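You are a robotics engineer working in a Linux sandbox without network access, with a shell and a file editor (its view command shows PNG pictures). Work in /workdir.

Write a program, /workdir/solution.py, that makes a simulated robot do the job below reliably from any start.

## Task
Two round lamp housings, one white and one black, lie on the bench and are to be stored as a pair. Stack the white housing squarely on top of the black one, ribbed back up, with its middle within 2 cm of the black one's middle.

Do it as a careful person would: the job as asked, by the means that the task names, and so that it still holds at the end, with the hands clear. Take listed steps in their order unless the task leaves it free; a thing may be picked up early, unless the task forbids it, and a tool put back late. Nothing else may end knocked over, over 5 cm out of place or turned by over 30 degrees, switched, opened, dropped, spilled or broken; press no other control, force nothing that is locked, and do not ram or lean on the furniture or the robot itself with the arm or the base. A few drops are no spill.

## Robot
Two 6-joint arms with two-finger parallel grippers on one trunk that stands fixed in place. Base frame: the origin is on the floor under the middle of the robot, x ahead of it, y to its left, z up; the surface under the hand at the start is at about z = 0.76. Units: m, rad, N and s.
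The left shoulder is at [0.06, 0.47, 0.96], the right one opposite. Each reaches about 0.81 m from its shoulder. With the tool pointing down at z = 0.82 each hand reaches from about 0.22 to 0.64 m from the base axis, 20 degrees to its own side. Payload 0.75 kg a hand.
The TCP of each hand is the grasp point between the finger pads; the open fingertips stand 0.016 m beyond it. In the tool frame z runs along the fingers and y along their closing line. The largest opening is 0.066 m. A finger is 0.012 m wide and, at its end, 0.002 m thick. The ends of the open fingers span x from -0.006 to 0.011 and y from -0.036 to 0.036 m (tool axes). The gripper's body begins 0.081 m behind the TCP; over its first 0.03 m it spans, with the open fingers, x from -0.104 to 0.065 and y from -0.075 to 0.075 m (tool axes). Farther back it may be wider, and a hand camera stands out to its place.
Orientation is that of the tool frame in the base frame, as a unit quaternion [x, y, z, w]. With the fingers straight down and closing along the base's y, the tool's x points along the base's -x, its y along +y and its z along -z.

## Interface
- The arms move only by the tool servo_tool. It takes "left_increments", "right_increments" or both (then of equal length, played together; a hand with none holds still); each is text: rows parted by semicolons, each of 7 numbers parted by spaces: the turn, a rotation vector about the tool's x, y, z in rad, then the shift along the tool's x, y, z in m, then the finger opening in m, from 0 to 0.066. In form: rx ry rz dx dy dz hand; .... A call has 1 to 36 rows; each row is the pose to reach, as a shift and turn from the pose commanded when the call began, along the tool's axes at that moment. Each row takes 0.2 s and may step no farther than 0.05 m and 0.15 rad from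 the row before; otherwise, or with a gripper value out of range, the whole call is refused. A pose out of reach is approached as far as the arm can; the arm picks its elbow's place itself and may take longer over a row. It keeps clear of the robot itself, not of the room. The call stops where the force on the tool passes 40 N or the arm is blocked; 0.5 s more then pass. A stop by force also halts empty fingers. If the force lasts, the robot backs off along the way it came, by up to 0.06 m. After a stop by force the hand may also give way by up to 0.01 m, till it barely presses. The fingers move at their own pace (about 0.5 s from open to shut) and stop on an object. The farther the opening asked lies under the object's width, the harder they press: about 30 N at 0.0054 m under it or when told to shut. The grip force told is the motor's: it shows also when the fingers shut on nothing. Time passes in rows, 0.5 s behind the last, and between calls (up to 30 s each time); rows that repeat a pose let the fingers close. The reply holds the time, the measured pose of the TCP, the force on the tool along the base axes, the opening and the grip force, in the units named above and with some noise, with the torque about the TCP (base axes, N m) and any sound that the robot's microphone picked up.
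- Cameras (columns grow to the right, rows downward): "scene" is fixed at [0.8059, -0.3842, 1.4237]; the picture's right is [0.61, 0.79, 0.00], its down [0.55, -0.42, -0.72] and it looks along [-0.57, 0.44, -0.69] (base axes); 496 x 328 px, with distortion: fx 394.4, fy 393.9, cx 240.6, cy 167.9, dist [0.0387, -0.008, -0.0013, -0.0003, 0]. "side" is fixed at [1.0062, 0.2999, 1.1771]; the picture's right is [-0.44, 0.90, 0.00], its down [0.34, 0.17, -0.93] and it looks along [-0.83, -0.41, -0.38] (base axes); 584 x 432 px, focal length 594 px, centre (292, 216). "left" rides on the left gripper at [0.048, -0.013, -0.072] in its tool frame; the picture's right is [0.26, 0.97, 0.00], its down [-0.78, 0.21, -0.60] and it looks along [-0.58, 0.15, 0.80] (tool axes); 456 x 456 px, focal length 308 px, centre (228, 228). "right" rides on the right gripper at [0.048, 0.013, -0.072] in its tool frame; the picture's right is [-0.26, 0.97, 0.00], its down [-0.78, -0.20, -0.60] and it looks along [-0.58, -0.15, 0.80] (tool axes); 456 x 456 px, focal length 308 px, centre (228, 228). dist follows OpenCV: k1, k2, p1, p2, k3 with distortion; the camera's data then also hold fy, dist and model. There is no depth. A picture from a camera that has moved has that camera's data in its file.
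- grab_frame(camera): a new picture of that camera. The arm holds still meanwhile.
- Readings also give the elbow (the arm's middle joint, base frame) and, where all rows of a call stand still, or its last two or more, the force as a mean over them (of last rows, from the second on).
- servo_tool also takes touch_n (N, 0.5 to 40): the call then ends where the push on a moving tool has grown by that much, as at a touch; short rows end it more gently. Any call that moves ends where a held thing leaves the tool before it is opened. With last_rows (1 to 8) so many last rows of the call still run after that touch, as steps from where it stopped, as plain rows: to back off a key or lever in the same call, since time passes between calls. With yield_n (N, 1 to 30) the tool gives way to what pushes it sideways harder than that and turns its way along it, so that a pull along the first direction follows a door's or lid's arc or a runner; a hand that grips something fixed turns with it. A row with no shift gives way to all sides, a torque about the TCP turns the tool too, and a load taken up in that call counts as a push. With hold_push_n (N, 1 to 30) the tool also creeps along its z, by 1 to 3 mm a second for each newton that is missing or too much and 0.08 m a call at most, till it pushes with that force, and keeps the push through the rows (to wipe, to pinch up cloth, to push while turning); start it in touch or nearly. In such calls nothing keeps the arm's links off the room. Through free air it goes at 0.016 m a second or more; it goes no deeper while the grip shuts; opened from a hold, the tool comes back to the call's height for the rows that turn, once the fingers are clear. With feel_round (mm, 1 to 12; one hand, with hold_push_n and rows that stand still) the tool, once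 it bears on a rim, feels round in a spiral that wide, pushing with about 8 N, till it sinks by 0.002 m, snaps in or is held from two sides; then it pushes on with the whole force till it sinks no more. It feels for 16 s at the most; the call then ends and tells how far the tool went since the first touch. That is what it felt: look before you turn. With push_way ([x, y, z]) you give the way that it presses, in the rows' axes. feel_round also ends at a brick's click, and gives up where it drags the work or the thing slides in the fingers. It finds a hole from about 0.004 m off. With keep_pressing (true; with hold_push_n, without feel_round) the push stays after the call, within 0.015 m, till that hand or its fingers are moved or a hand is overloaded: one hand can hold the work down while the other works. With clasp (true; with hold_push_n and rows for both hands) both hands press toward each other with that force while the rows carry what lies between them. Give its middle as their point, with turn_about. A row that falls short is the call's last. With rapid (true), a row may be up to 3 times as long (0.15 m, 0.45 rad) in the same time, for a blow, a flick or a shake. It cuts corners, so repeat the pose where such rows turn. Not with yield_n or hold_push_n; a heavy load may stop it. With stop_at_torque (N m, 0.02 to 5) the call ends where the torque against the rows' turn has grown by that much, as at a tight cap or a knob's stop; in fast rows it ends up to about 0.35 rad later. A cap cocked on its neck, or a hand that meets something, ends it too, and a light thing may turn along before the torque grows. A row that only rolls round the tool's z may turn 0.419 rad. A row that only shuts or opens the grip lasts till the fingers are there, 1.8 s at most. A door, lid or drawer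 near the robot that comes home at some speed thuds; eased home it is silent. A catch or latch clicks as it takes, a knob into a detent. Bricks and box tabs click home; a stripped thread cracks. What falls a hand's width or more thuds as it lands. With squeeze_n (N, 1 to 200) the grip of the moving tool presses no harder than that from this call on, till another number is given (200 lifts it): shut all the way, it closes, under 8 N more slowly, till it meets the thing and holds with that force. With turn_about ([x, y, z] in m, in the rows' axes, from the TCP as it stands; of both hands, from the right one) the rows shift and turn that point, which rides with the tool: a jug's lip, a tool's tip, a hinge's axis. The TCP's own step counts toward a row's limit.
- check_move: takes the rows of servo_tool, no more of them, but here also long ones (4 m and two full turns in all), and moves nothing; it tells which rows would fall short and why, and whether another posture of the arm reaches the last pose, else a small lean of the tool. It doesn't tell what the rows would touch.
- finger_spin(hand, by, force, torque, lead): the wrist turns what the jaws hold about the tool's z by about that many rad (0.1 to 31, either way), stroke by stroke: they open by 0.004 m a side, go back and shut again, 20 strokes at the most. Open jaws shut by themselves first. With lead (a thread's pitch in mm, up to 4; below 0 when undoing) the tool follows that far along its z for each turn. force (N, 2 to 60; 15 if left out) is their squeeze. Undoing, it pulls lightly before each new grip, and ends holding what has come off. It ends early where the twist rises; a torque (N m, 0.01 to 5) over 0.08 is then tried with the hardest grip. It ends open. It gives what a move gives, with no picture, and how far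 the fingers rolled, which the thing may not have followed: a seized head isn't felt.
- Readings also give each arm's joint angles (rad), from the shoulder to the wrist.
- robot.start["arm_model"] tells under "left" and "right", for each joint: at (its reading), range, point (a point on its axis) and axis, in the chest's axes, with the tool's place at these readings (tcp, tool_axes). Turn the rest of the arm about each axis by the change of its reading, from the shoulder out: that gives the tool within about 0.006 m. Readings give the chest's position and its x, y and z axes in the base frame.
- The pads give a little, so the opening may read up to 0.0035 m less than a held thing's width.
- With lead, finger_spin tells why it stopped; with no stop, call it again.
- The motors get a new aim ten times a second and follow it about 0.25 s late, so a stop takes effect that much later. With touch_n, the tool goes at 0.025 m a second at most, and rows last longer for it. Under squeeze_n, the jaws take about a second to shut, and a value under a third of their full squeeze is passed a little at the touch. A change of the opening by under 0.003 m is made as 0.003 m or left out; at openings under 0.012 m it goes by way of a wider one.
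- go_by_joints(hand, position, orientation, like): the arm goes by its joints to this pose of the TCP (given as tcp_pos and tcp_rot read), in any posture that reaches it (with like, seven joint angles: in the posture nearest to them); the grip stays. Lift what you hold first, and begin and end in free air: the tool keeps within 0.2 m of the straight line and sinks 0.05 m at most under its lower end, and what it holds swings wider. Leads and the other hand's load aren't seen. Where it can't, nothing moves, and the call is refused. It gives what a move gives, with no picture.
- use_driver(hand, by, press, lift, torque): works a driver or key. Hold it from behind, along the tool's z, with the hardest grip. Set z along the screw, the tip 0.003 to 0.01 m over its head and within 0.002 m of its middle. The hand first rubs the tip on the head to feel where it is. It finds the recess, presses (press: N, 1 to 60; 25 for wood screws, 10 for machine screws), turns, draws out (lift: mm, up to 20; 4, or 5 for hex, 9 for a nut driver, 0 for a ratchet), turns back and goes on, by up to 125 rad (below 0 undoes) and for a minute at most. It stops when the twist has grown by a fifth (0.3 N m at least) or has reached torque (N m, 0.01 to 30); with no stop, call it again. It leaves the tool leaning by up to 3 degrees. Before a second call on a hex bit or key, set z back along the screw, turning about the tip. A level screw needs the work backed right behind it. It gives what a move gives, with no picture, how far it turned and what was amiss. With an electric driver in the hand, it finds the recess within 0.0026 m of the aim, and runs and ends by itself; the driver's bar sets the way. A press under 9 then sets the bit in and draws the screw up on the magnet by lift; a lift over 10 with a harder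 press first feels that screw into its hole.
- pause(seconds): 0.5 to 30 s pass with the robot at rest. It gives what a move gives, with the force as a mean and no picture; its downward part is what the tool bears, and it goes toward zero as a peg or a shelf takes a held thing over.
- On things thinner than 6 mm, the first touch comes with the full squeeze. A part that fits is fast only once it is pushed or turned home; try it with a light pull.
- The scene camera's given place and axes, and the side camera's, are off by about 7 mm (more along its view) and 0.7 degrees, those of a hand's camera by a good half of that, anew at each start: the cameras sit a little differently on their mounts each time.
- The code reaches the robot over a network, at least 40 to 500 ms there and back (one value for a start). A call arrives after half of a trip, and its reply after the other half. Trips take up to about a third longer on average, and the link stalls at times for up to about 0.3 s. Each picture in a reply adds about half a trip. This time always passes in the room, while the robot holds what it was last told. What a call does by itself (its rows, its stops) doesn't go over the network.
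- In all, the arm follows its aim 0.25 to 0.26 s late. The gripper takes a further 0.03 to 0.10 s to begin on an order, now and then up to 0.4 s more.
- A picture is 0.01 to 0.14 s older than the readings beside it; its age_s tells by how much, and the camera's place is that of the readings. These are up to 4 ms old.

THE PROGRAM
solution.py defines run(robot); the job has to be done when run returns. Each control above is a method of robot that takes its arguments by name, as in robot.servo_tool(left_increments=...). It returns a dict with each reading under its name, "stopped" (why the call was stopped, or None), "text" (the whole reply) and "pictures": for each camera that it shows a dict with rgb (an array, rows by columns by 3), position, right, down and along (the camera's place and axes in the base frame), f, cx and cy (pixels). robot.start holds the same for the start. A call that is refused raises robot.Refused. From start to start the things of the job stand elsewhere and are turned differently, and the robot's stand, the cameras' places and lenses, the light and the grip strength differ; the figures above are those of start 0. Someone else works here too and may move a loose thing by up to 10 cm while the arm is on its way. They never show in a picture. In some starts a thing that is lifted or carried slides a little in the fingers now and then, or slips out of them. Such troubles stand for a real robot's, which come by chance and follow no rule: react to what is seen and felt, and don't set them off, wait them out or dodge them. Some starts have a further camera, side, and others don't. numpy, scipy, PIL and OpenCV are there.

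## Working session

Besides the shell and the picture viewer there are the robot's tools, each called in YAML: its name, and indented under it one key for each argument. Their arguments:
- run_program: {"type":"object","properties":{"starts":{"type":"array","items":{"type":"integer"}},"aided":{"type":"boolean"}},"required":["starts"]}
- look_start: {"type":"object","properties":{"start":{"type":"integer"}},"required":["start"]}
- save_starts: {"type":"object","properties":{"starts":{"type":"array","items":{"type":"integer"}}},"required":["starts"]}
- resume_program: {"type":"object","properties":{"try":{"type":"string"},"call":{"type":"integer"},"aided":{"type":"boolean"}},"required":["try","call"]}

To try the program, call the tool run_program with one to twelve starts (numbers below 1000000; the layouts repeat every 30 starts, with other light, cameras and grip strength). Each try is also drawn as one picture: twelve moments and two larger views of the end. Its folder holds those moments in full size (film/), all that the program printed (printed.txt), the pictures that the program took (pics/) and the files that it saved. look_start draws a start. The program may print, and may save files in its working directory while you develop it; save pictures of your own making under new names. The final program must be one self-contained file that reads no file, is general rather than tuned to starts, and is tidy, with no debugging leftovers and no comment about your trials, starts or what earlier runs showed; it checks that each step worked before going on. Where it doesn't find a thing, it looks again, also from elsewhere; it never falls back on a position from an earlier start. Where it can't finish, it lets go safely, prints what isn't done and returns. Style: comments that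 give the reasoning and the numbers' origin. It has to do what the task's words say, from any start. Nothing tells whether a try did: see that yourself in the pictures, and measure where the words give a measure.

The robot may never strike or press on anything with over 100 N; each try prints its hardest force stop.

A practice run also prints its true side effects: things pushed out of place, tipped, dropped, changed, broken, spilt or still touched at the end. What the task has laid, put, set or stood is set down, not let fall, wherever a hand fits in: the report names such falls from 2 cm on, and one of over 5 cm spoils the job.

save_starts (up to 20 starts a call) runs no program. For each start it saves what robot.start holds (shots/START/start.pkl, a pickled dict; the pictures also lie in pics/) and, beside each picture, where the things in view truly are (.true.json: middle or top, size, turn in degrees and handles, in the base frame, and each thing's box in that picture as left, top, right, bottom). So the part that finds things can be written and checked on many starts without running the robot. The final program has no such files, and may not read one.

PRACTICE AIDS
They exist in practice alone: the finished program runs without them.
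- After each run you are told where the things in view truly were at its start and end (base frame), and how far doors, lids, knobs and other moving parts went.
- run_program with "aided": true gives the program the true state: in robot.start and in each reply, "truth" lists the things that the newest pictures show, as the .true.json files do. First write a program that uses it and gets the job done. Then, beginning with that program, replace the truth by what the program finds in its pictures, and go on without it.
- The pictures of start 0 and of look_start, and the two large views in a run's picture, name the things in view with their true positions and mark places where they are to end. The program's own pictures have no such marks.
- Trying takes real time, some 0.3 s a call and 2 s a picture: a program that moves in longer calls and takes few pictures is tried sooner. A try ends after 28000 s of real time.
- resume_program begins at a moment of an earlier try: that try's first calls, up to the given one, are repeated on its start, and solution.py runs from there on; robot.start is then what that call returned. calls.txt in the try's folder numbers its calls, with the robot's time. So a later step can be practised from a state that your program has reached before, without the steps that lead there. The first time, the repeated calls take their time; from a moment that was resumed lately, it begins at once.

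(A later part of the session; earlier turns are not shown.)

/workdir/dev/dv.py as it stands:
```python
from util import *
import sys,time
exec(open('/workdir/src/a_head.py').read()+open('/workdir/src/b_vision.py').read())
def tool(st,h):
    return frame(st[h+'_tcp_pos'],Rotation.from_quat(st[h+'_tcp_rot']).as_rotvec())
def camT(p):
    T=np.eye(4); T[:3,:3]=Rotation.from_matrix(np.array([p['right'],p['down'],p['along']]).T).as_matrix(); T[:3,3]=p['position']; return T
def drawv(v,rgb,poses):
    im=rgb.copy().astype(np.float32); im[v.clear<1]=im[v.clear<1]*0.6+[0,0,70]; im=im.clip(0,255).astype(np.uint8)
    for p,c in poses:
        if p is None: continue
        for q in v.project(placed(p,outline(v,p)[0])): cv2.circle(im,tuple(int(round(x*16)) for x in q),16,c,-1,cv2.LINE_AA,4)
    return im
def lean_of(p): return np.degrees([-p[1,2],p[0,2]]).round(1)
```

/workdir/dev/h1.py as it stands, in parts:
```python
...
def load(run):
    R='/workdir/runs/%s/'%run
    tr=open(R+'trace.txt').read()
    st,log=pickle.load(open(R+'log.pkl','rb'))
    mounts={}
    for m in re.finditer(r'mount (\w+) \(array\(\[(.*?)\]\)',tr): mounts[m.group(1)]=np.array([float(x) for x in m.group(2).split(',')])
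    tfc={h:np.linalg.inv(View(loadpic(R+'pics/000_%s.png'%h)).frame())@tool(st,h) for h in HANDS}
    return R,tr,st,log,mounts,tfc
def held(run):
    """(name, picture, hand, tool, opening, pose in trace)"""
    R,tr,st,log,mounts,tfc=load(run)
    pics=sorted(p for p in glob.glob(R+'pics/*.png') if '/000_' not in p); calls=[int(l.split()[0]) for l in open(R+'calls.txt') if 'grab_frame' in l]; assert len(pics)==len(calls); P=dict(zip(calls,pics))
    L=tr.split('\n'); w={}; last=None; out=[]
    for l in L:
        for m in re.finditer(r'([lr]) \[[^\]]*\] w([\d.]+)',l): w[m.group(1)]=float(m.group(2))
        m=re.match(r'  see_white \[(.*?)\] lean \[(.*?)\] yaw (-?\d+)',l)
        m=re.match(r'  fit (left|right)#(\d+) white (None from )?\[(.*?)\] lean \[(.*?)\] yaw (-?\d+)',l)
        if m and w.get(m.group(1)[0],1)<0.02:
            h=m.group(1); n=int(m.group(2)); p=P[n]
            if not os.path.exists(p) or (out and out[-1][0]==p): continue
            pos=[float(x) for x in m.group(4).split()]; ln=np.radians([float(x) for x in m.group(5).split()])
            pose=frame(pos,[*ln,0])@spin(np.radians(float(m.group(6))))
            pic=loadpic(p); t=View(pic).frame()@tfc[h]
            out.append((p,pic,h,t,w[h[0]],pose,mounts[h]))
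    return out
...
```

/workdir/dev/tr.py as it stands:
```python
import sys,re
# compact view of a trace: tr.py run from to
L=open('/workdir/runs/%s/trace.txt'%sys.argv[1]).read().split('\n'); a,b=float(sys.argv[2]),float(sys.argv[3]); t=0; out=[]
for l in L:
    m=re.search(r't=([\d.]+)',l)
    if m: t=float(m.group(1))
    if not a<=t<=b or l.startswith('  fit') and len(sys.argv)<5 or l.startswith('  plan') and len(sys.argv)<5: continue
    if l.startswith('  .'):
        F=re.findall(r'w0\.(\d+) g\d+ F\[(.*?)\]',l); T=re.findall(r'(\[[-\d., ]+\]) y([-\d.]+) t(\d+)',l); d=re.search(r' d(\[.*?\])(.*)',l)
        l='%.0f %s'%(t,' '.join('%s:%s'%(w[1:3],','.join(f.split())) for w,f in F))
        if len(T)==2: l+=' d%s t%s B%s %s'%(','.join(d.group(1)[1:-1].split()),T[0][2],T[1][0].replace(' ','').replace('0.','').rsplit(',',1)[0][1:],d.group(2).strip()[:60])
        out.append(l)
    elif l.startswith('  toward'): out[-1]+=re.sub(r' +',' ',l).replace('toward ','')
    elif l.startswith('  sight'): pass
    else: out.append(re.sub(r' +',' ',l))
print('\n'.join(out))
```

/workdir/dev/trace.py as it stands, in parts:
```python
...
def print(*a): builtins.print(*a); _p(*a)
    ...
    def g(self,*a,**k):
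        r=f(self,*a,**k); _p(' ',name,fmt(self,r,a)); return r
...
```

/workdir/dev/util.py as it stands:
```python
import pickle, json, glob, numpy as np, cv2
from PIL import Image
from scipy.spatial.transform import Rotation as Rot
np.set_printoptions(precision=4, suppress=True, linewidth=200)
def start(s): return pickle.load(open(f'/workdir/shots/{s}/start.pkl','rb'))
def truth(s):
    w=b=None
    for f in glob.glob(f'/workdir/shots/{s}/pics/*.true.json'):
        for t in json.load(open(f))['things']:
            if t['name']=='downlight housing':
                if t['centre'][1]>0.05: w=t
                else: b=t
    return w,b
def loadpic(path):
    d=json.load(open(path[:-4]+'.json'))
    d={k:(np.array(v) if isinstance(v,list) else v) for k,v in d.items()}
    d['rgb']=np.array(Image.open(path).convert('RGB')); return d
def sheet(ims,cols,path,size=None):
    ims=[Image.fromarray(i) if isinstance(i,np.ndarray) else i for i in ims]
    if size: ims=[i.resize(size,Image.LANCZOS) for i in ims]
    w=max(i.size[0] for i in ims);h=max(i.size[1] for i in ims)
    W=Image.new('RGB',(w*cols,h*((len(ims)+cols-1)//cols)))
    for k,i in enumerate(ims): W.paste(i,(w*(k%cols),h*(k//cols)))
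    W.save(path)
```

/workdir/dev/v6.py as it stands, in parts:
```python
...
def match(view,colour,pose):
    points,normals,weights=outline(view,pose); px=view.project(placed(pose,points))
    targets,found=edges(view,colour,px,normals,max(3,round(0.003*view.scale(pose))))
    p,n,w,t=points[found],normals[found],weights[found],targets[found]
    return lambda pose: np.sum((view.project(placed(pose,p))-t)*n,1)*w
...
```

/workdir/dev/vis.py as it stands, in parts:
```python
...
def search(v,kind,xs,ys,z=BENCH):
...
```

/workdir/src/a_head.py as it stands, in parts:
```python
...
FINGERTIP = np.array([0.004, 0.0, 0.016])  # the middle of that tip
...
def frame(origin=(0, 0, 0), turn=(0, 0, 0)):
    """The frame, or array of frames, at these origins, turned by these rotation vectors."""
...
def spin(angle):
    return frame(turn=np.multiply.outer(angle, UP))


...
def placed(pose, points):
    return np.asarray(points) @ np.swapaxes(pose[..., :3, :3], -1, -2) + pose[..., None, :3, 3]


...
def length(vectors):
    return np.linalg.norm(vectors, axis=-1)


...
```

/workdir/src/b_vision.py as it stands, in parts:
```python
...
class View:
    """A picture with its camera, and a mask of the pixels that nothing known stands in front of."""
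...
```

```bash
cd /workdir; python3 dev/tr.py 019_start8 14 215 | cut -c1-150 | grep -v "^ miss"
```

```text
14 66:-12,2,2 d98,370,1 t1 B37,-048 
16 66:-11,1,1 d98,370,1 t1 B37,-048 
18 12:-1,-1,0 d100,367,1 t1 B37,-048 stopped in row 4 (left hand): the held thing left the tool; 
Looking again, as a move did not run to its end: stopped in row 4 (left hand): the held thing left the tool; the commanded pose is now the measured on
20 66:0,-2,-1 d100,367,1 t1 B37,-048 
23 66:2,-1,-6 d100,367,1 t1 B37,-048 
 look_round (True, '[0.4736 0.3339 0.76 ] lean [-0. 0.] yaw -39', array([ 0.3783, -0.035 ]), '[0.47, 0.319, 0.781] y141.0 t1 [0.37, -0.048, 0.78] y-11
The left hand carries the white housing onto the black one.
27 66:-4,2,-1 66:2,1,1 d100,367,1 t1 B37,-048 
 see_white [0.4805 0.3225 0.7689] lean [-3.1 0.4] yaw 149
30 66:4,0,3 d100,367,1 t1 B37,-048 
 see_white [0.4775 0.3267 0.7667] lean [-3.2 0.7] yaw 149
32 66:-4,3,4 d100,367,1 t1 B37,-048 
34 66:2,0,2 d100,367,1 t1 B37,-048 
36 66:1,0,-1 d100,367,1 t1 B37,-048 
38 12:-4,1,0 d101,356,1 t0 B37,-048 
40 12:8,-4,-6 d98,357,4 t2 B37,-048  off [-3.8 -0.4 -7.8] lean [0.1 0.7] L[-17 20]
42 12:-2,-1,-4 d99,359,6 t4 B37,-048  off [-2.8 0.9 -2.2] lean [0. 0.5] L[-17 18]
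44 12:-2,2,-3 d103,362,43 t6 B37,-048  off [-0.2 1.1 -2.1] lean [0.3 0.2] L[-17 18]
 inhand [ 1.6 -1.3 -7.2] [ 0.4 -3.8] 36/42
47 12:8,-4,-3 d105,357,52 t3 B37,-048  off [ 3.3 -2.1 1.4] lean [-0.1 0.4] L[-17 19]
49 12:10,-2,-3 d102,360,50 t3 B37,-048  off [ 0.3 1.2 -0.5] lean [0.3 0.2] L[-17 18]
51 12:2,0,-2 d93,325,51 t2 B37,-048  off [0.4 1.6 0.5] lean [0.1 0. ] L[-17 18]
 inhand [ 2.3 -1.9 -9.1] [ 0.2 -5.2] 35/44
54 12:3,-2,-1 d82,289,52 t1 B37,-048  off [ 0.5 2.9 -1.2] lean [0.2 0.1] L[-15 18]
 inhand [ 2.3 -1.7 -9.1] [ 0.1 -5.3] 38/44
57 12:-2,1,-4 d69,253,49 t1 B37,-048  off [-2.6 3.2 -4.2] lean [0.3 0.2] L[-11 18]
59 12:-6,2,-7 d70,251,51 t1 B37,-048  off [-1.8 0.6 -2.3] lean [0.2 0. ] L[-11 19]
 inhand [ 2.5 -1.7 -9.9] [ 0.1 -5.9] 37/44
61 12:-6,5,-2 d65,217,55 t1 B37,-048  off [2.3 3.1 0.8] lean [0.2 0.1] L[-12 19]
 inhand [ 2.2 -1.8 -10.9] [ 0. -6.3] 38/44
64 12:-3,4,-2 d53,181,55 t0 B37,-048  off [ 1.3 2.3 -0.5] lean [0.3 0.1] L[-9 19]
 inhand [ 2.9 -1.7 -10.3] [ 0.2 -6.2] 37/44
67 12:-5,6,-3 d42,143,56 t1 B37,-048  off [-0.3 1.5 0.8] lean [ 0.2 -0.5] L[-13 19]
 inhand [ 2.7 -2. -10.3] [ 0.1 -6.1] 34/44
70 12:-4,7,-2 d35,109,57 t0 B37,-048  off [2.1 2.9 1.8] lean [-0.1 0. ] L[-17 19]
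 inhand [ 2.9 -1.8 -11.1] [ 0. -6.6] 32/45
73 12:-3,5,-4 d24,72,56 t1 B37,-048  off [ 0.9 1.9 -0.6] lean [ 0.1 -0.2] L[-16 19]
 inhand [ 3.3 -1.6 -10.8] [ 0.1 -6.5] 33/44
76 12:-6,11,-4 d15,34,57 t0 B37,-048  off [1. 0.2 0.3] lean [0.1 0.1] L[-11 19]
 inhand [ 3.2 -1.8 -11.1] [ 0.2 -6.9] 35/45
79 12:-1,4,-2 d4,-1,56 t1 B37,-048  off [ 0.8 0.8 -0.9] lean [ 0.1 -0.3] L[-8 19]
 inhand [ 3.2 -2.1 -12.5] [ 0. -7.3] 36/46
 rel 2 [ 4.4 -0.8 57.3] [-0.7 -1.3]
 inhand [ 3.2 -2. -13. ] [ 0.2 -7.6] 35/46
83 12:-4,7,-3 d3,-1,51 t1 B37,-048  off [-1.6 0.7 0.5] lean [-0. -0.1] L[-9 19]
84 12:0,1,-3 d4,-2,53 t1 B37,-048  off [ 4.1 -1.9 2.7] lean [-0.3 -0.2] L[-9 20]
86 12:3,-4,0 d2,-2,51 t1 B37,-048  off [ 1.9 -1.1 0.1] lean [-0. -0.3] L[-9 23]
88 12:0,3,-2 d-1,0,45 t1 B37,-048  off [-1.1 0.4 0.2] lean [0.1 0.1] L[-9 23]
90 12:2,-4,-1 d-2,1,44 t1 B37,-048  off [-1.6 1. -0.8] lean [0.3 0.2] L[-9 23]
91 12:-2,1,0 d-2,0,44 t1 B37,-048  off [-2.3 0.4 -0.8] lean [0.1 0.2] L[-9 23]
 inhand [ 3.4 -2.1 -12.9] [ 0.3 -7.8] 43/46
 rel 2 [-2.6 0.2 44.8] [0.4 0.1]
95 12:2,-5,-2 d-1,-1,43 t1 B37,-048  off [-0.1 -1. 2. ] lean [-0.1 -0.1] L[-10 23]
97 12:-2,5,-3 d-1,1,41 t1 B37,-048  off [0.1 0.8 0.4] lean [ 0.1 -0.1] L[-10 23]
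99 12:-5,9,-2 d-1,0,41 t1 B37,-048  off [0.3 0.6 0.6] lean [ 0. -0.2] L[-10 23]
100 12:-2,1,-2 d0,0,41 t1 B37,-048  off [0.5 0. 0.7] lean [-0.2 -0. ] L[-10 23]
 inhand [ 3.8 -2.5 -13.2] [ 0.2 -8. ] 45/46
 rel 2 [-0.3 0.6 41.7] [0.2 0.5]
105 12:4,-8,-2 d0,-2,41 t1 B37,-048  off [ 0.8 -2.3 -0. ] lean [0. 0.1] L[-10 29]
106 12:4,-4,-3 d-1,0,41 t1 B37,-048  off [ 0.2 -0. 0.4] lean [-0.1 -0. ] L[-10 25]
 inhand [ 3.6 -2.1 -13.3] [-0. -8.1] 45/46
 rel 2 [-0.9 -0.2 41.9] [0.2 0.2]
111 12:4,-6,-3 d-3,1,40 t1 B37,-048  off [ 0.9 -0.2 0.2] lean [-0.1 -0. ] L[-10 26]
113 12:1,-4,-4 d-4,1,40 t1 B37,-048  off [-0.6 0. -0.4] lean [0.1 0. ] L[-10 26]
 inhand [ 3.3 -2.2 -11.9] [ 0.4 -7. ] 45/46
 rel 2 [-3.2 -0.4 40.3] [-0.4 0.7]
119 12:-6,4,-4 d-3,4,40 t1 B367,-046  off [-2.1 1.3 -1.1] lean [-0.1 0.4] L[-14 26]
121 12:-5,6,-4 d-2,3,40 t1 B367,-046  off [-1.1 -0. -0.3] lean [0.1 0.4] L[-11 26]
122 12:1,0,-2 d0,2,41 t1 B367,-046  off [ 1.2 -1.1 1. ] lean [-0.2 -0.1] L[-11 26]
124 12:2,-2,0 d-1,2,41 t1 B367,-046  off [ 0.7 -1.2 1.3] lean [-0.3 -0.1] L[-11 26]
126 12:-1,2,-3 d0,3,41 t1 B367,-046  off [ 1.2 -0.1 0.5] lean [ 0.1 -0.2] L[-11 26]
128 12:7,-8,-2 d0,3,41 t1 B367,-046  off [ 1.1 -0.1 0.6] lean [ 0.1 -0.2] L[-11 26]
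129 12:4,-3,-1 d-1,3,41 t1 B367,-046  off [ 1. -0. 0.5] lean [ 0.1 -0.2] L[-11 26]
131 12:-1,1,-3 d-1,3,41 t1 B367,-046  off [-0.2 -0.1 0.4] lean [0.1 0.1] L[-11 26]
 inhand [ 2.2 -2.6 -10.9] [ 0.3 -6.3] 40/46
 rel 2 [-1.7 0.5 37.2] [1.8 3. ]
139 12:4,-4,0 d-1,7,39 t1 B363,-039  off [-3.4 0.3 -3. ] lean [-0. 0.5] L[-11 26]
141 12:-12,9,-3 d1,6,41 t1 B363,-039  off [-2.2 -0.8 -0.1] lean [0.2 0.3] L[-8 26]
142 12:2,-2,-1 d3,6,41 t2 B363,-039  off [ 0.7 -1.6 1. ] lean [-0.3 -0.2] L[-8 26]
144 12:6,-5,0 d2,6,41 t1 B364,-039  off [ 0.8 -0.9 0.6] lean [-0.2 -0.2] L[-8 26]
146 12:5,-5,-1 d2,6,41 t1 B364,-039  off [ 0.6 -0.7 0.5] lean [-0.1 -0.1] L[-8 26]
147 12:-8,7,-3 d1,8,40 t1 B364,-039  off [-0.5 1. -1.5] lean [0.3 0.3] L[-8 26]
149 12:6,-5,0 d1,7,40 t1 B364,-039  off [-0.3 0.5 -0.8] lean [0.1 0.1] L[-8 26]
 inhand [ 2.9 -3.3 -12. ] [ 0.1 -6.8] 40/46
 rel 2 [-2.8 1.2 34.1] [2.7 3.7]
156 12:-28,25,9 d3,3,60 t5 B363,-038  off [ -7. -10.2 17.9] lean [ 0.7 -0.4] L[-34 26]
157 12:-7,6,-1 d2,4,62 t8 B363,-038  off [-8.2 -9.8 24.7] lean [ 0.1 -1. ] L[-34 26]
158 12:2,-1,-8 d8,0,93 t12 B363,-038  off [ -4.2 -12.7 50.9] lean [-1.9 -3.4] L[-34 26]
160 12:3,-3,-9 d8,0,124 t15 B363,-038  off [ -1.5 -15.5 90.5] lean [-4.5 -6.2] L[-34 26]
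160 12:3,-3,-9 d8,0,124 t15 B363,-038 
Putting it back, as a move did not run to its end: row 1 steps farther than a row can; nothing moved.
162 12:-4,2,3 d6,2,109 t14 B363,-038  off [-2.4 2.1 67. ] lean [-3.6 -5. ] L[-34 26]
162 12:-4,2,3 d6,2,109 t14 B363,-038 
Looking again, as a move did not run to its end: row 1 steps farther than a row can; nothing moved.
164 66:-12,11,-1 d41,5,28 t20 B362,-037 
 rel 1 [35.2 2.2 30.1] [-4.4 18.4]
 look_round (True, '[ 0.3986 -0.0283 0.7901] lean [-4.4 18.4] yaw 34', array([ 0.3633, -0.0305]), '[0.403, -0.032, 0.808] y30.0 t20 [0.362, -0.037, 0.
The right hand carries the white housing onto the black one.
170 66:-11,-14,-3 66:0,0,2 d41,5,28 t20 B362,-037 
 see_white [ 0.3883 -0.0429 0.7876] lean [-2.1 23.3] yaw -151
172 66:2,3,6 d41,5,28 t20 B362,-037 
174 66:-6,-6,-1 d41,5,28 t20 B362,-037 
 see_white [ 0.3926 -0.0424 0.7882] lean [-1.3 23.1] yaw -153
177 66:0,-1,-1 d41,5,28 t20 B362,-037 
179 66:7,7,2 d41,5,28 t20 B362,-037 
180 66:7,9,1 d41,5,28 t20 B362,-037 
182 66:-2,-4,-2 d41,5,28 t20 B362,-037 
184 66:-4,-4,-1 d41,5,28 t20 B362,-037 
186 66:5,7,-1 d41,5,28 t20 B362,-037 
187 66:6,9,0 d41,5,28 t20 B362,-037 
189 66:7,9,0 d41,5,28 t20 B362,-037 
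191 12:3,4,0 d41,5,28 t20 B362,-037 
193 12:2,3,-4 d39,4,33 t21 B362,-039  off [-3.3 -2.9 -7.2] lean [-5. 19.] L[-23 18]
195 12:-1,-1,-3 d42,5,37 t20 B362,-039  off [ 0.5 -2.2 -3.2] lean [-4.7 18.4] L[-23 21]
198 12:-1,-1,-2 d31,16,61 t4 B362,-039  off [2.9 3.5 5.3] lean [0.4 0.4] L[-23 17]
200 12:2,2,-4 d28,12,56 t4 B362,-039  off [ 0.2 -1. 0.3] lean [-0.1 0.2] L[-23 17]
 inhand [ 0. -0.7 -0.4] [-0.4 -0.1] 26/37
203 12:4,6,0 d0,25,58 t3 B362,-039  off [2.6 0.1 3. ] lean [ 0.5 -0.4] L[-23 11]
205 66:13,-8,0 d0,25,58 t3 B362,-039 
 inhand [-0.2 -0.1 -1.3] [ 0.1 -0.6] 29/37
 rel 2 [-2.9 25.2 59.3] [2.9 3.1]
209 66:10,-6,-4 d-1,25,57 t3 B362,-039 
210 66:17,-11,-1 d-1,25,57 t3 B362,-039 
 inhand [-0.2 0.2 -1.4] [ 0.3 -0.7] 28/37
213 12:-2,-3,-2 d-3,24,48 t0 B362,-039  off [-0.6 -2.2 -1. ] lean [0.1 0.7] L[-22 11]
215 12:3,9,-2 d1,7,51 t1 B362,-039  off [0.9 5.8 1.3] lean [ 0.3 -0.1] L[-22 17]
```

```bash
cd /workdir && awk '/t=128/,/t=164/' runs/019_start8/trace.txt | cut -c1-215 | grep -v "^  sight"; grep mount runs/019_start8/trace.txt
```

```text
  mount left (array([ 0.0062, -0.005 , -0.0015]), np.float64(0.9743589743589743))
  mount right (array([-0.0059, -0.0061,  0.0006]), np.float64(0.8461538461538461))
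```

View /workdir/runs/019_start8/film.png

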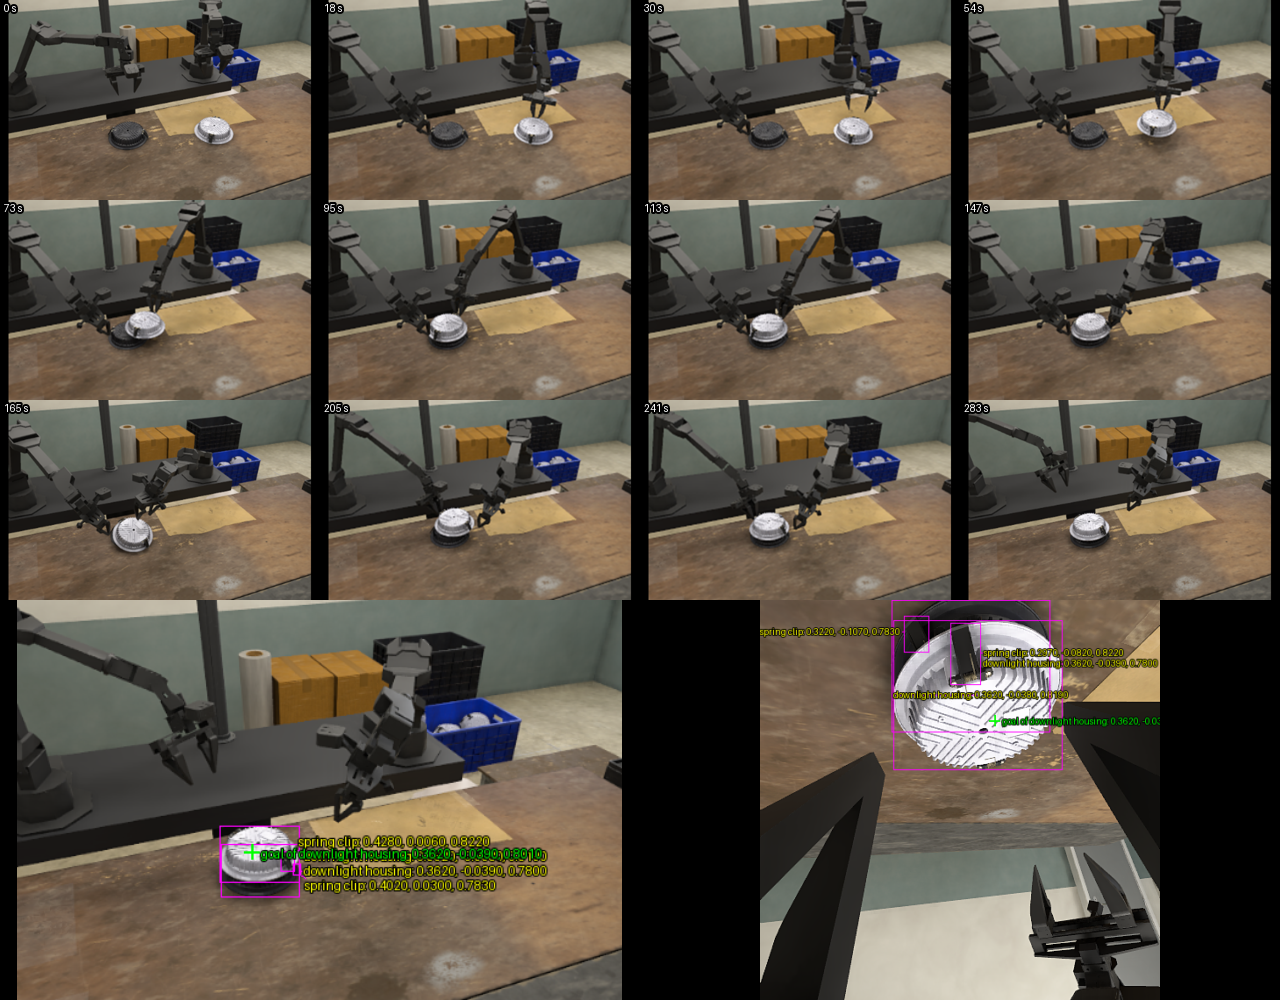

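```bash
cd /workdir && grep -E "fit left#.* black|rel " runs/019_start8/trace.txt | cut -c1-100 | sed -n 3,24p; cd dev; python3 -c "
from util import *
st,log=pickle.load(open('/workdir/runs/019_start8/log.pkl','rb'))
print([k for k in log[0][1]])
for r,s in log:
    if 149<s['time']<163: print(r); print(s['text'].replace('\n',' | ')[:900] if s['time']<158 else (s['left_joint angles'],s['stopped'])); print()
print([j for j in st['arm_model']['left']['range']])
"
```

```text
  fit left#1 black None from [0.8  0.43 0.76] lean [-0.  0.] yaw 0
  fit left#15 black None from [0.8  0.4  0.76] lean [-0.  0.] yaw 0
  fit left#15 black None from [0.82 0.26 0.76] lean [-0.  0.] yaw 0
  fit left#15 black None from [0.82 0.41 0.76] lean [-0.  0.] yaw 0
  fit left#54 black [ 0.3741 -0.0422  0.7606] lean [-3.6  2. ] yaw -1 55/55
  fit left#54 black [ 0.3741 -0.0422  0.7607] lean [-3.7  2. ] yaw -1 55/55
  fit left#54 black [ 0.3741 -0.0422  0.7606] lean [-3.6  2.1] yaw -1 55/55
  rel 2 [ 4.4 -0.8 57.3] [-0.7 -1.3]
  fit left#64 black [ 0.3752 -0.041   0.7615] lean [-3.9  1.6] yaw -2 47/47
  fit left#64 black [ 0.3752 -0.041   0.7614] lean [-3.8  1.6] yaw -2 47/47
  fit left#64 black [ 0.3752 -0.041   0.7615] lean [-3.9  1.5] yaw -2 47/47
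  rel 2 [-2.6  0.2 44.8] [0.4 0.1]
  fit left#71 black [ 0.3761 -0.041   0.7623] lean [-3.8  1.4] yaw -4 46/48
  fit left#71 black [ 0.3761 -0.0411  0.7623] lean [-4.   1.5] yaw -4 46/48
  fit left#71 black [ 0.3761 -0.041   0.7626] lean [-3.9  1.3] yaw -4 46/48
  rel 2 [-0.3  0.6 41.7] [0.2 0.5]
  fit left#76 black [ 0.377  -0.0418  0.763 ] lean [-4.   1.5] yaw -9 46/47
  fit left#76 black [ 0.377  -0.0418  0.7628] lean [-4.   1.6] yaw -9 46/47
  fit left#76 black [ 0.377  -0.0418  0.7632] lean [-4.   1.4] yaw -9 46/47
  rel 2 [-0.9 -0.2 41.9] [0.2 0.2]
  fit left#81 black [ 0.3794 -0.0426  0.7653] lean [-4.3  1.3] yaw -18 40/45
  fit left#81 black [ 0.3795 -0.0426  0.7655] lean [-4.4  1.1] yaw -18 40/44
['stopped', 'text', 'time', 'left_tcp_pos', 'left_tcp_rot', 'left_ft_force', 'left_mean force', 'left_ft_torque', 'left_width', 'left_grasp_force', 'left_joint angles', 'left_elbow', 'right_tcp_pos', 'right_tcp_rot', 'right_ft_force', 'right_mean force', 'right_ft_torque', 'right_width', 'right_grasp_force', 'right_joint angles', 'right_elbow', "left joints allow a turn about the tool's z of", "right joints allow a turn about the tool's z of", 'chest position', 'chest axes', 'truth']
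{'left': array([-0.0019, -0.0013,  0.0035, -0.0006,  0.0005, -0.0005])}
time: 149.1 | left_tcp_pos: [0.408, 0.0468, 0.8375] | left_tcp_rot: [0.799, 0.56, -0.182, 0.125] | left_ft_force: [5.5, -4.7, -0.3] | left_ft_torque: [0.19, 0.23, -0.2] | left_width: 0.0125 | left_grasp_force: 25.3 | left_joint angles: [0.737, 0.709, 0.0, 1.314, 0.494, 1.002, -1.429] | left_elbow: [0.2381, 0.3081, 1.1489] | right_tcp_pos: [0.429, -0.1603, 0.8818] | right_tcp_rot: [0.796, -0.546, -0.213, -0.152] | right_ft_force: [0.8, 0.2, 0.2] | right_ft_torque: [0.02, 0.02, -0.01] | right_width: 0.0661 | right_grasp_force: 0.0 | right_joint angles: [0.489, 0.487, 0.0, 1.58, 0.602, 1.079, -1.744] | right_elbow: [0.23, -0.3791, 1.1971] | left joints allow a turn about the tool's z of: [1.571, -4.363] | chest position: [0.0001, -0.0001, 0.9599] | chest axes: [[1.0, 0.0, 0.0], [0.0, 1.0, 0.0], [0.0, 0.0, 1.0]]

{'left': array([ 0.4782, -0.0608,  1.1244, -0.0474,  0.0837,  0.0157])}
time: 155.7 | left_tcp_pos: [0.4431, 0.0098, 0.8625] | left_tcp_rot: [0.929, 0.292, -0.204, 0.1] | left_ft_force: [-27.9, 25.3, 8.9] | left_ft_torque: [-0.12, -0.27, 0.15] | left_width: 0.0125 | left_grasp_force: 24.9 | left_joint angles: [0.728, 1.187, 0.0, 0.304, 0.461, 1.679, -1.761] | left_elbow: [0.2839, 0.27, 1.017] | left hand out of reach, approached as far as the arm can: row 18 (row 18: joint 2 at its end (1 is at the shoulder); short by 0.006 m and 0.052 rad) | right_tcp_pos: [0.429, -0.1603, 0.8818] | right_tcp_rot: [0.796, -0.546, -0.213, -0.152] | right_ft_force: [0.0, -0.9, -0.8] | right_ft_torque: [-0.03, -0.01, -0.02] | right_width: 0.0661 | right_grasp_force: 0.0 | right_joint angles: [0.489, 0.487, 0.0, 1.58, 0.602, 1.079, -1.744] | right_elbow: [0.23, -0.3791, 1.1971] | left joints allow a turn about the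 tool's z of: [1.222, -4.712] | chest position: [0.0001, -0.0001,

{'left': array([ 0.1981, -0.0121,  0.5986, -0.0156,  0.057 , -0.0339])}
time: 157.0 | left_tcp_pos: [0.4426, 0.0093, 0.8694] | left_tcp_rot: [0.932, 0.281, -0.202, 0.104] | left_ft_force: [-6.6, 5.8, -1.3] | left_ft_torque: [-0.09, -0.26, 0.14] | left_width: 0.0125 | left_grasp_force: 25.0 | left_joint angles: [0.73, 1.185, 0.0, 0.281, 0.461, 1.695, -1.773] | left_elbow: [0.2839, 0.27, 1.018] | left hand out of reach, approached as far as the arm can: row 3 (row 3: the arm is stretched; short by 0.005 m and 0.035 rad) | right_tcp_pos: [0.429, -0.1603, 0.8818] | right_tcp_rot: [0.796, -0.546, -0.213, -0.152] | right_ft_force: [0.0, -0.4, -0.3] | right_ft_torque: [-0.01, 0.0, -0.02] | right_width: 0.0661 | right_grasp_force: 0.0 | right_joint angles: [0.49, 0.487, 0.0, 1.58, 0.602, 1.079, -1.744] | right_elbow: [0.23, -0.3791, 1.1971] | left joints allow a turn about the tool's z of: [1.222, -4.712] | chest position: [0.0001, -0.0001, 0.9599] | chest axes: [[1

{'left': array([ 0.1874, -0.0077,  0.5817, -0.0152,  0.0585, -0.0378])}
([0.731, 1.18, 0.0, 0.202, 0.461, 1.731, -1.775], None)

{'left': array([ 0.2238, -0.0384,  0.5414, -0.0011,  0.0523, -0.0087])}
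([0.731, 1.107, 0.0, 0.213, 0.461, 1.733, -1.785], None)

{'left': array([ 0.1882, -0.0187,  0.5561, -0.0112,  0.0589, -0.0337])}
([0.731, 1.107, 0.0, 0.213, 0.461, 1.733, -1.785], None)

{'left': array([ 0.1067, -0.0466, -0.0619,  0.0352, -0.0115,  0.0743])}
([0.731, 1.122, 0.0, 0.23, 0.463, 1.728, -1.794], None)

{'left': array([-0.056 ,  0.005 ,  0.0164, -0.0067,  0.0202, -0.0268])}
([0.731, 1.122, 0.0, 0.23, 0.463, 1.728, -1.794], None)

[[-3.05433, 3.05433], [-1.81514, 1.22173], [0.0, 0.0], [0.03491, 3.10669], [-3.05433, 3.05433], [-1.8326, 2.19911], [-3.05433, 3.05433]]
```

```bash
cd /workdir && python3 dev/tr.py 019_start14 10 175 | cut -c1-120 | grep -v "^ miss"; grep -c . /dev/null; cd dev; python3 -c "
from util import *
for r in sorted(glob.glob('/workdir/runs/019*')):
    st,log=pickle.load(open(r+'/log.pkl','rb'))
    for _,s in log:
        for k in s:
            if 'reach' in k and 'start8' not in r: print(r[-10:],s['time'],k[:10],s[k])
"
```

```text
11 65:-3,3,2 d154,341,1 t1 B314,-169 
13 65:-7,6,2 d154,341,1 t1 B314,-169 
14 65:-5,4,2 d154,341,1 t1 B314,-169 
16 12:0,0,4 d158,336,1 t1 B314,-169 
18 12:8,-5,-7 d155,338,1 t1 B314,-169  off [ -4.1 2.4 -13.6] lean [1. 1.1] L[-10 24]
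20 12:6,-5,-4 d157,338,7 t2 B314,-169  off [-1.9 1.8 -5.6] lean [0.6 0.5] L[-10 31]
21 12:8,-6,-5 d157,337,11 t1 B314,-169  off [-1.8 0.4 -1.9] lean [0.1 0.2] L[-10 30]
24 12:0,1,-6 d157,338,47 t2 B314,-169  off [-2.2 1.4 -5.1] lean [0.1 0.4] L[-10 33]
26 12:0,0,-4 d158,338,53 t1 B314,-169  off [-0.6 1.2 0.9] lean [-0.1 -0.1] L[-10 25]
 inhand [-0.6 -0.4 -1.9] [-0.3 0.6] 29/39
28 12:0,0,-1 d145,309,56 t2 B314,-169  off [1.7 2.7 1.4] lean [-0. -0.1] L[-13 25]
 inhand [-1. -0.2 -2. ] [0.2 0.9] 29/39
30 12:-3,4,-3 d132,278,55 t2 B314,-169  off [2.6 2.2 1. ] lean [ 0.2 -0.2] L[-13 25]
 inhand [-0.5 -0.8 -2. ] [0. 0.5] 30/40
33 00:1,0,-1 d114,250,1 t0 B314,-169 stopped in row 9 (left hand): the held thing left the tool; 
Looking again, as a move did not run to its end: stopped in row 9 (left hand): the held thing left the tool; the command
35 65:3,-4,1 d114,250,1 t0 B314,-169 
37 65:8,-7,1 d114,250,1 t0 B314,-169 
 look_round (True, '[0.4296 0.0742 0.76 ] lean [-0. 0.] yaw -56', array([ 0.3142, -0.1656]), '[0.428, 0.081, 0.781] y125
The left hand carries the white housing onto the black one.
40 65:3,-5,0 65:-13,-3,1 d114,250,1 t0 B314,-169 
 see_white [0.4297 0.0758 0.765 ] lean [ 0.3 -2.1] yaw 122
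42 65:4,-2,1 d114,250,1 t0 B314,-169 
 see_white [0.4281 0.076 0.7654] lean [-0.3 -2.2] yaw 123
45 65:2,0,2 d114,250,1 t0 B314,-169 
47 65:1,-2,1 d114,250,1 t0 B314,-169 
48 65:4,-3,0 d114,250,1 t0 B314,-169 
50 12:4,-3,0 d117,247,1 t0 B314,-169 
52 12:5,-4,-5 d115,249,4 t1 B314,-169  off [-2. 1.9 -8.9] lean [0.4 0.5] L[-7 40]
54 12:0,2,1 d115,250,1 t0 B314,-169  off [-1.7 1.8 -1.8] lean [0.5 0.3] L[-7 37]
56 12:0,-1,-4 d113,252,21 t14 B314,-169  off [-0.8 -0.7 -2.5] lean [-0.1 0.1] L[-7 40]
 inhand [ 10.3 -0.4 -29.7] [ 0.3 -13. ] 53/53
60 12:4,-4,-4 d112,248,34 t16 B314,-169  off [-0. -0.3 1. ] lean [0.4 0.2] L[-7 33]
62 12:-4,7,-4 d98,222,28 t17 B314,-169  off [ 1.3 6.9 -3.9] lean [0.5 0.3] L[-6 33]
64 12:-6,6,-2 d96,213,33 t17 B314,-169  off [-1.1 -2.5 1.4] lean [-0.3 -0.1] L[-6 33]
 inhand [ 24.5 -0.7 -46. ] [ 0.3 -28.1] 61/63
67 12:2,-6,-2 d105,196,66 t1 B314,-169  off [ 3.5 -1.9 2.9] lean [ 0.4 -0.1] L[-6 33]
69 12:4,-5,-3 d102,197,62 t1 B314,-169  off [-0.3 -1.1 -1.3] lean [ 0.5 -0.2] L[-6 33]
71 12:1,6,-1 d86,169,58 t2 B314,-169  off [-0.7 5.9 -5.3] lean [0.6 1. ] L[-6 33]
73 12:0,3,-3 d89,166,63 t1 B314,-169  off [ 0.1 2.9 -2.6] lean [ 0.4 -0.1] L[-6 33]
 inhand [ 26.1 -0.4 -47.8] [ 0.2 -30.1] 38/62
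75 12:2,-6,-1 d90,161,70 t3 B314,-169  off [ 0.2 -3.4 1.9] lean [0.3 0.1] L[-5 33]
76 12:4,-4,0 d92,164,69 t3 B314,-169  off [ 1. -0.8 0.6] lean [ 0.1 -0.1] L[-5 33]
78 12:-6,11,2 d81,148,58 t2 B314,-169  off [ 5.3 16.6 -4.7] lean [0.4 0.6] L[-17 33]
79 12:-5,10,3 d78,145,48 t3 B314,-169  off [ 1.6 14.7 -15.2] lean [1. 1.] L[-5 33]
80 12:-2,5,-1 d77,138,53 t3 B314,-169  off [ 1.5 7.1 -9.7] lean [0.8 1. ] L[-5 42]
82 12:2,-1,-6 d75,133,56 t4 B314,-169  off [-1.8 1.6 -6.3] lean [-0.5 2.2] L[-5 49]
83 12:1,0,-13 d73,132,58 t4 B314,-169  off [-3.3 0.8 -4.7] lean [-0.5 2.3] L[-5 51]
Putting it back, as the arm does not follow.
85 12:-2,4,2 d76,128,81 t3 B314,-169  off [ 3.1 -5.4 17.3] lean [-2.5 1. ] L[-5 23]
86 12:-4,4,4 d73,127,79 t3 B314,-169  off [ 0.9 -6.2 15.8] lean [-2.3 1.2] L[-26 23]
88 12:4,-7,-7 d71,132,56 t4 B314,-169  off [-1.9 -0.4 -6.7] lean [-0.5 2.2] L[-11 23]
89 12:9,-11,-9 d71,132,56 t4 B314,-169  off [-2.1 -0.2 -6.7] lean [-0.5 2.2] L[-11 32]
91 12:5,-7,-1 d73,130,71 t3 B314,-169  off [-0.4 -3. 8.2] lean [-1.7 1.4] L[-11 15]
92 12:9,-12,-10 d78,141,66 t3 B314,-169  off [-13.7 -26.4 3.4] lean [-1.3 1.9] L[-11 36]
94 12:3,-2,-4 d92,165,69 t1 B314,-169  off [ 2. -1.7 7.1] lean [-0.7 -0.3] L[-11 24]
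96 12:2,-5,-3 d89,166,66 t2 B314,-169  off [-0.8 -0.5 4.5] lean [-0.4 -0.2] L[-19 24]
98 12:3,-4,-3 d91,168,63 t2 B314,-169  off [1.1 1.4 1.3] lean [-0.2 -0.1] L[-18 24]
100 12:1,-2,-3 d105,196,65 t2 B314,-169  off [ 0.3 -4.3 3.8] lean [-0.3 -0.4] L[-18 22]
102 12:4,-6,-6 d104,198,62 t2 B314,-169  off [-1.7 -2.5 1. ] lean [-0. -0.1] L[-18 22]
104 12:4,-5,0 d121,233,63 t2 B314,-169  off [-0.9 -2.1 3. ] lean [-0.5 -0.2] L[-18 18]
106 00:-4,4,0 d117,246,1 t0 B314,-169 stopped in row 3 (left hand): the held thing left the tool; 
Looking again, as a move did not run to its end: stopped in row 3 (left hand): the held thing left the tool; the command
108 65:0,-1,-1 d117,246,1 t0 B314,-169 
110 65:4,-2,-2 d117,246,1 t0 B314,-169 
 look_round (True, '[0.4306 0.0936 0.76 ] lean [-0. 0.] yaw -59', array([ 0.3144, -0.1777]), '[0.431, 0.077, 0.781] y119
The left hand carries the white housing onto the black one.
115 65:-3,2,-6 65:0,1,1 d117,246,1 t0 B314,-169 
 see_white [0.4328 0.0742 0.7657] lean [ 0.3 -2.5] yaw 119
117 65:-5,5,-1 d117,246,1 t0 B314,-169 
 see_white [0.4316 0.0735 0.766 ] lean [ 0.1 -2.4] yaw 119
120 65:-4,1,-2 d117,246,1 t0 B314,-169 
121 65:0,2,-2 d117,246,1 t0 B314,-169 
123 65:7,-7,-2 d117,246,1 t0 B314,-169 
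124 65:6,-6,-2 d117,246,1 t0 B314,-169 
126 35:0,0,0 d117,247,1 t0 B314,-169 
Looking again, as the fingers have missed the clip.
127 65:4,-4,-2 d117,247,1 t0 B314,-169 
130 65:3,-3,-3 d117,247,1 t0 B314,-169 
 look_round (True, '[0.4314 0.0725 0.76 ] lean [-0. 0.] yaw -60', array([ 0.3124, -0.1838]), '[0.431, 0.078, 0.781] y120
The left hand carries the white housing onto the black one.
134 65:-6,7,-2 65:6,2,0 d117,247,1 t0 B314,-169 
 see_white [0.4339 0.0745 0.7656] lean [ 0.4 -2.2] yaw 120
136 65:3,-1,0 d117,247,1 t0 B314,-169 
 see_white [0.4319 0.0745 0.7663] lean [-0. -2.1] yaw 118
139 65:-5,3,0 d117,247,1 t0 B314,-169 
141 65:-4,1,1 d117,247,1 t0 B314,-169 
142 65:-1,1,0 d117,247,1 t0 B314,-169 
144 65:0,-1,0 d117,247,1 t0 B314,-169 
145 65:-2,2,1 d117,247,1 t0 B314,-169 
147 65:-2,1,-1 d117,247,1 t0 B314,-169 
149 65:0,0,-3 d117,247,1 t0 B314,-169 
150 12:1,0,0 d118,248,1 t0 B314,-169 
153 12:6,-5,-6 d116,250,3 t1 B314,-169  off [-3.5 2.6 -9.6] lean [0.6 1. ] L[-13 36]
154 12:5,-6,-1 d119,248,13 t0 B314,-169  off [ 0.1 -0. -0.1] lean [-0.1 0. ] L[-13 34]
157 12:-1,1,-5 d117,251,48 t0 B314,-169  off [-1.4 2.2 -3.8] lean [0.2 0.1] L[-13 32]
158 12:-5,2,-6 d116,250,50 t1 B314,-169  off [-2.6 0.6 -1.9] lean [0.2 0.4] L[-13 32]
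 inhand [ 0.4 -0.3 -1.9] [-0.1 0.6] 41/44
161 12:-5,6,-6 d106,220,54 t1 B314,-169  off [ 4.3 2.4 -0.4] lean [ 0.1 -0.3] L[-10 32]
163 12:-1,2,-4 d103,218,54 t1 B314,-169  off [ 1.1 0.3 -0.2] lean [ 0. -0.] L[-10 33]
 inhand [ 0.3 -0.4 -1.5] [0. 0.7] 43/44
165 12:1,-1,-4 d89,190,50 t2 B314,-169  off [ 1.3 4. -3.1] lean [0.4 0.2] L[-6 33]
167 12:-1,2,-2 d88,185,53 t2 B314,-169  off [ 0.1 -0.5 -0.2] lean [ 0.1 -0.1] L[-6 33]
 inhand [ 0.1 -0.2 -1.5] [0.1 0.7] 43/45
170 12:0,0,-2 d76,157,53 t2 B314,-169  off [ 1.6 3.2 -0.7] lean [0.1 0. ] L[-6 33]
 inhand [ 0.4 -0. -1.9] [0.4 0.4] 42/45
172 12:-2,5,-3 d61,124,55 t2 B314,-169  off [0.9 1.7 1.7] lean [ 0.1 -0.3] L[-10 33]
 inhand [-0.3 -0.4 -1.9] [0.1 0.4] 41/44
175 12:2,-4,-3 d47,92,52 t2 B314,-169  off [ 1.1 1.1 -1.6] lean [-0.1 0. ] L[-6 33]
 inhand [ 0.4 -0.3 -1.7] [-0. 0.4] 42/45
0
19_start14 77.9 left hand  row 5 (row 5: joint 6 at its end (1 is at the shoulder); short by 0.004 m and 0.0 rad)
19_start14 79.1 left hand  row 3 (row 3: joint 6 at its end (1 is at the shoulder); short by 0.004 m and 0.0 rad)
19_start14 80.3 left hand  row 3 (row 3: joint 6 at its end (1 is at the shoulder); short by 0.006 m and 0.017 rad)
19_start14 83.1 left hand  row 2 (row 2: joint 4, 6 at its end (1 is at the shoulder); short by 0.001 m and 0.052 rad)
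19_start14 86.1 left hand  row 3 (row 3: joint 4, 6 at its end (1 is at the shoulder); short by 0.008 m and 0.052 rad)
19_start14 88.9 left hand  row 2 (row 2: joint 4, 6 at its end (1 is at the shoulder); short by 0.001 m and 0.052 rad)
19_start14 92.0 left hand  row 4 (row 4: joint 4, 6 at its end (1 is at the shoulder); short by 0.01 m and 0.052 rad)
```

```bash
cd /workdir/dev && cat > h4.py <<'EOF'
# first picture after each pinch: fingertip in the housing frame, then the sag
from h1 import *
ims=[]
for run in sys.argv[1:]:
    R,tr,st,log,mounts,tfc=load(run)
    pics=sorted(p for p in glob.glob(R+'pics/*.png') if '/000_' not in p); calls=[int(l.split()[0]) for l in open(R+'calls.txt') if 'grab_frame' in l]; P=dict(zip(calls,pics))
    L=tr.split('\n')
    for i,l in enumerate(L):
        m=re.match(r'  fit (left|right)#(\d+) white \[(.*?)\] lean \[(.*?)\] yaw (-?\d+) (\S+)',l)
        if m and re.search(r'w0\.01\d\d',L[i-1]) and re.search(r'w0\.06',L[i-2]) and L[i-1].startswith('  .'):
            h=m.group(1); pic=loadpic(P[int(m.group(2))]); t=View(pic).frame()@tfc[h]
            pose=frame([float(x) for x in m.group(3).split()],[*np.radians([float(x) for x in m.group(4).split()]),0])@spin(np.radians(float(m.group(5))))
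            rel=np.linalg.inv(pose)@t; tip=placed(rel,[FINGERTIP])[0]
            sag=[]
            for k in L[i+1:]:
                if 'plan' in k or 'RELEASE' in k: break
                mm=re.match(r'  inhand \[(.*?)\] \[(.*?)\]',k)
                if mm: sag.append(float(mm.group(2).split()[1]))
            print(len(ims),run,h[0],P[int(m.group(2))][-13:],'r %.1f z %.1f'%(length(tip[:2])*1000,tip[2]*1000),'tilt %.0f'%np.degrees(np.arccos(-rel[2,2])),re.search(r'w(\S+) g(\d+)',L[i-1]).groups(),'sag',sag[:2],sag[-1:],(mounts[h]*1000).round(1),m.group(6))
            im=np.ascontiguousarray(pic['rgb'][90:330,130:330]); cv2.putText(im,str(len(ims)),(3,20),0,0.7,(255,0,0),2); ims.append(im)
sheet(ims,8,'tmp.png')
EOF
python3 h4.py $(cd ../runs; ls -d 017* 018* 019*)
```

```text
0 017_start4 l /017_left.png r 79.5 z 14.5 tilt 20 ('0.0125', '29') sag [] [] [ 4.2 -0.9 -3.4] 35/46
1 017_start4 l /039_left.png r 80.1 z 14.5 tilt 19 ('0.0128', '29') sag [0.9, 0.7] [-1.5] [ 4.2 -0.9 -3.4] 40/46
2 017_start4 r 098_right.png r 83.1 z 11.1 tilt 24 ('0.0128', '30') sag [1.8, 1.4] [-1.1] [-2.3 -1.1 -2.1] 31/35
3 017_start6 l /013_left.png r 79.8 z 13.6 tilt 15 ('0.0125', '33') sag [1.1, 1.1] [0.3] [-4.5 -1.6  1.7] 26/36
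4 018_start3 l /014_left.png r 80.2 z 13.8 tilt 15 ('0.0126', '28') sag [1.0, 0.9] [0.1] [-4.4  0.3  6.6] 25/38
5 019_start10 l /016_left.png r 80.4 z 16.1 tilt 18 ('0.0125', '33') sag [-1.3, -1.5] [-3.7] [-4.2  1.2  4.4] 29/42
6 019_start11 l /015_left.png r 79.8 z 14.7 tilt 20 ('0.0128', '26') sag [1.0, 1.1] [0.8] [-0.4  3.  -4.3] 32/39
7 019_start11 r 073_right.png r 79.1 z 11.7 tilt 24 ('0.0128', '26') sag [1.7, 1.4] [-0.1] [ 2.8  0.  -2.9] 41/47
8 019_start11 r 154_right.png r 78.0 z 15.6 tilt 23 ('0.0128', '26') sag [-0.0, -0.3] [-1.0] [ 2.8  0.  -2.9] 40/49
9 019_start11 r 203_right.png r 79.2 z 18.1 tilt 23 ('0.0128', '26') sag [-0.2, -0.1] [-0.5] [ 2.8  0.  -2.9] 40/49
10 019_start11 r 251_right.png r 79.5 z 14.3 tilt 24 ('0.0128', '26') sag [0.2, 0.1] [-0.4] [ 2.8  0.  -2.9] 40/47
11 019_start11 r 286_right.png r 79.1 z 15.3 tilt 23 ('0.0128', '26') sag [0.1, -0.0] [-1.1] [ 2.8  0.  -2.9] 45/49
12 019_start13 l /021_left.png r 83.5 z 15.0 tilt 18 ('0.0128', '28') sag [-0.0, -0.4] [-1.1] [-1.  -2.4 -8.2] 27/35
13 019_start14 l /015_left.png r 74.5 z 5.8 tilt 17 ('0.0126', '33') sag [0.6, 0.9] [0.5] [-1.1  2.1  1. ] 22/42
14 019_start14 l /046_left.png r 82.7 z 13.4 tilt 15 ('0.0126', '33') sag [-13.0, -28.1] [-30.1] [-1.1  2.1  1. ] 29/38
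15 019_start14 l /127_left.png r 80.1 z 14.7 tilt 19 ('0.0126', '33') sag [0.6, 0.7] [-0.6] [-1.1  2.1  1. ] 35/41
16 019_start15 l /015_left.png r 80.5 z 15.0 tilt 19 ('0.0126', '32') sag [] [] [-7.2  2.5 11.1] 33/45
17 019_start15 l /044_left.png r 80.5 z 15.0 tilt 20 ('0.0126', '32') sag [0.8, -2.5] [-2.5] [-7.2  2.5 11.1] 32/44
18 019_start15 l /075_left.png r 79.2 z 15.4 tilt 15 ('0.0126', '32') sag [1.1, 0.9] [0.5] [-7.2  2.5 11.1] 36/45
19 019_start15 r 121_right.png r 81.8 z 11.7 tilt 25 ('0.0126', '32') sag [2.1, 1.7] [0.5] [ 5.7  0.9 -6.1] 31/42
20 019_start16 l /015_left.png r 78.3 z 18.1 tilt 38 ('0.0128', '20') sag [0.1, 0.2] [-1.8] [ 1.8  4.3 -1.8] 51/59
21 019_start18 l /015_left.png r 80.4 z 15.5 tilt 13 ('0.0128', '30') sag [-0.3, -0.3] [-0.9] [ 4.2  0.4 -0.6] 33/45
22 019_start19 l /032_left.png r 81.0 z 12.6 tilt 14 ('0.0126', '26') sag [0.7, 0.9] [-0.7] [-3.7  0.9  7.4] 30/38
23 019_start5 l /018_left.png r 80.2 z 13.5 tilt 15 ('0.0127', '27') sag [0.7, 0.8] [-0.2] [0.5 5.7 6.8] 41/49
24 019_start7 l /015_left.png r 78.9 z 15.9 tilt 19 ('0.0127', '33') sag [-0.1, -0.4] [-0.3] [ 7.8  1.4 -2.9] 34/50
25 019_start7 r 069_right.png r 79.7 z 15.6 tilt 25 ('0.0127', '33') sag [0.5, 0.2] [0.2] [-0.   1.3 -2.6] 43/47
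26 019_start8 l /033_left.png r 73.6 z 3.9 tilt 17 ('0.0129', '25') sag [-3.8, -5.2] [-6.8] [ 6.2 -5.  -1.5] 21/42Traceback (most recent call last):
  File "/workdir/dev/h4.py", line 11, in <module>
    h=m.group(1); pic=loadpic(P[int(m.group(2))]); t=View(pic).frame()@tfc[h]
                              ~^^^^^^^^^^^^^^^^^
KeyError: 131
```

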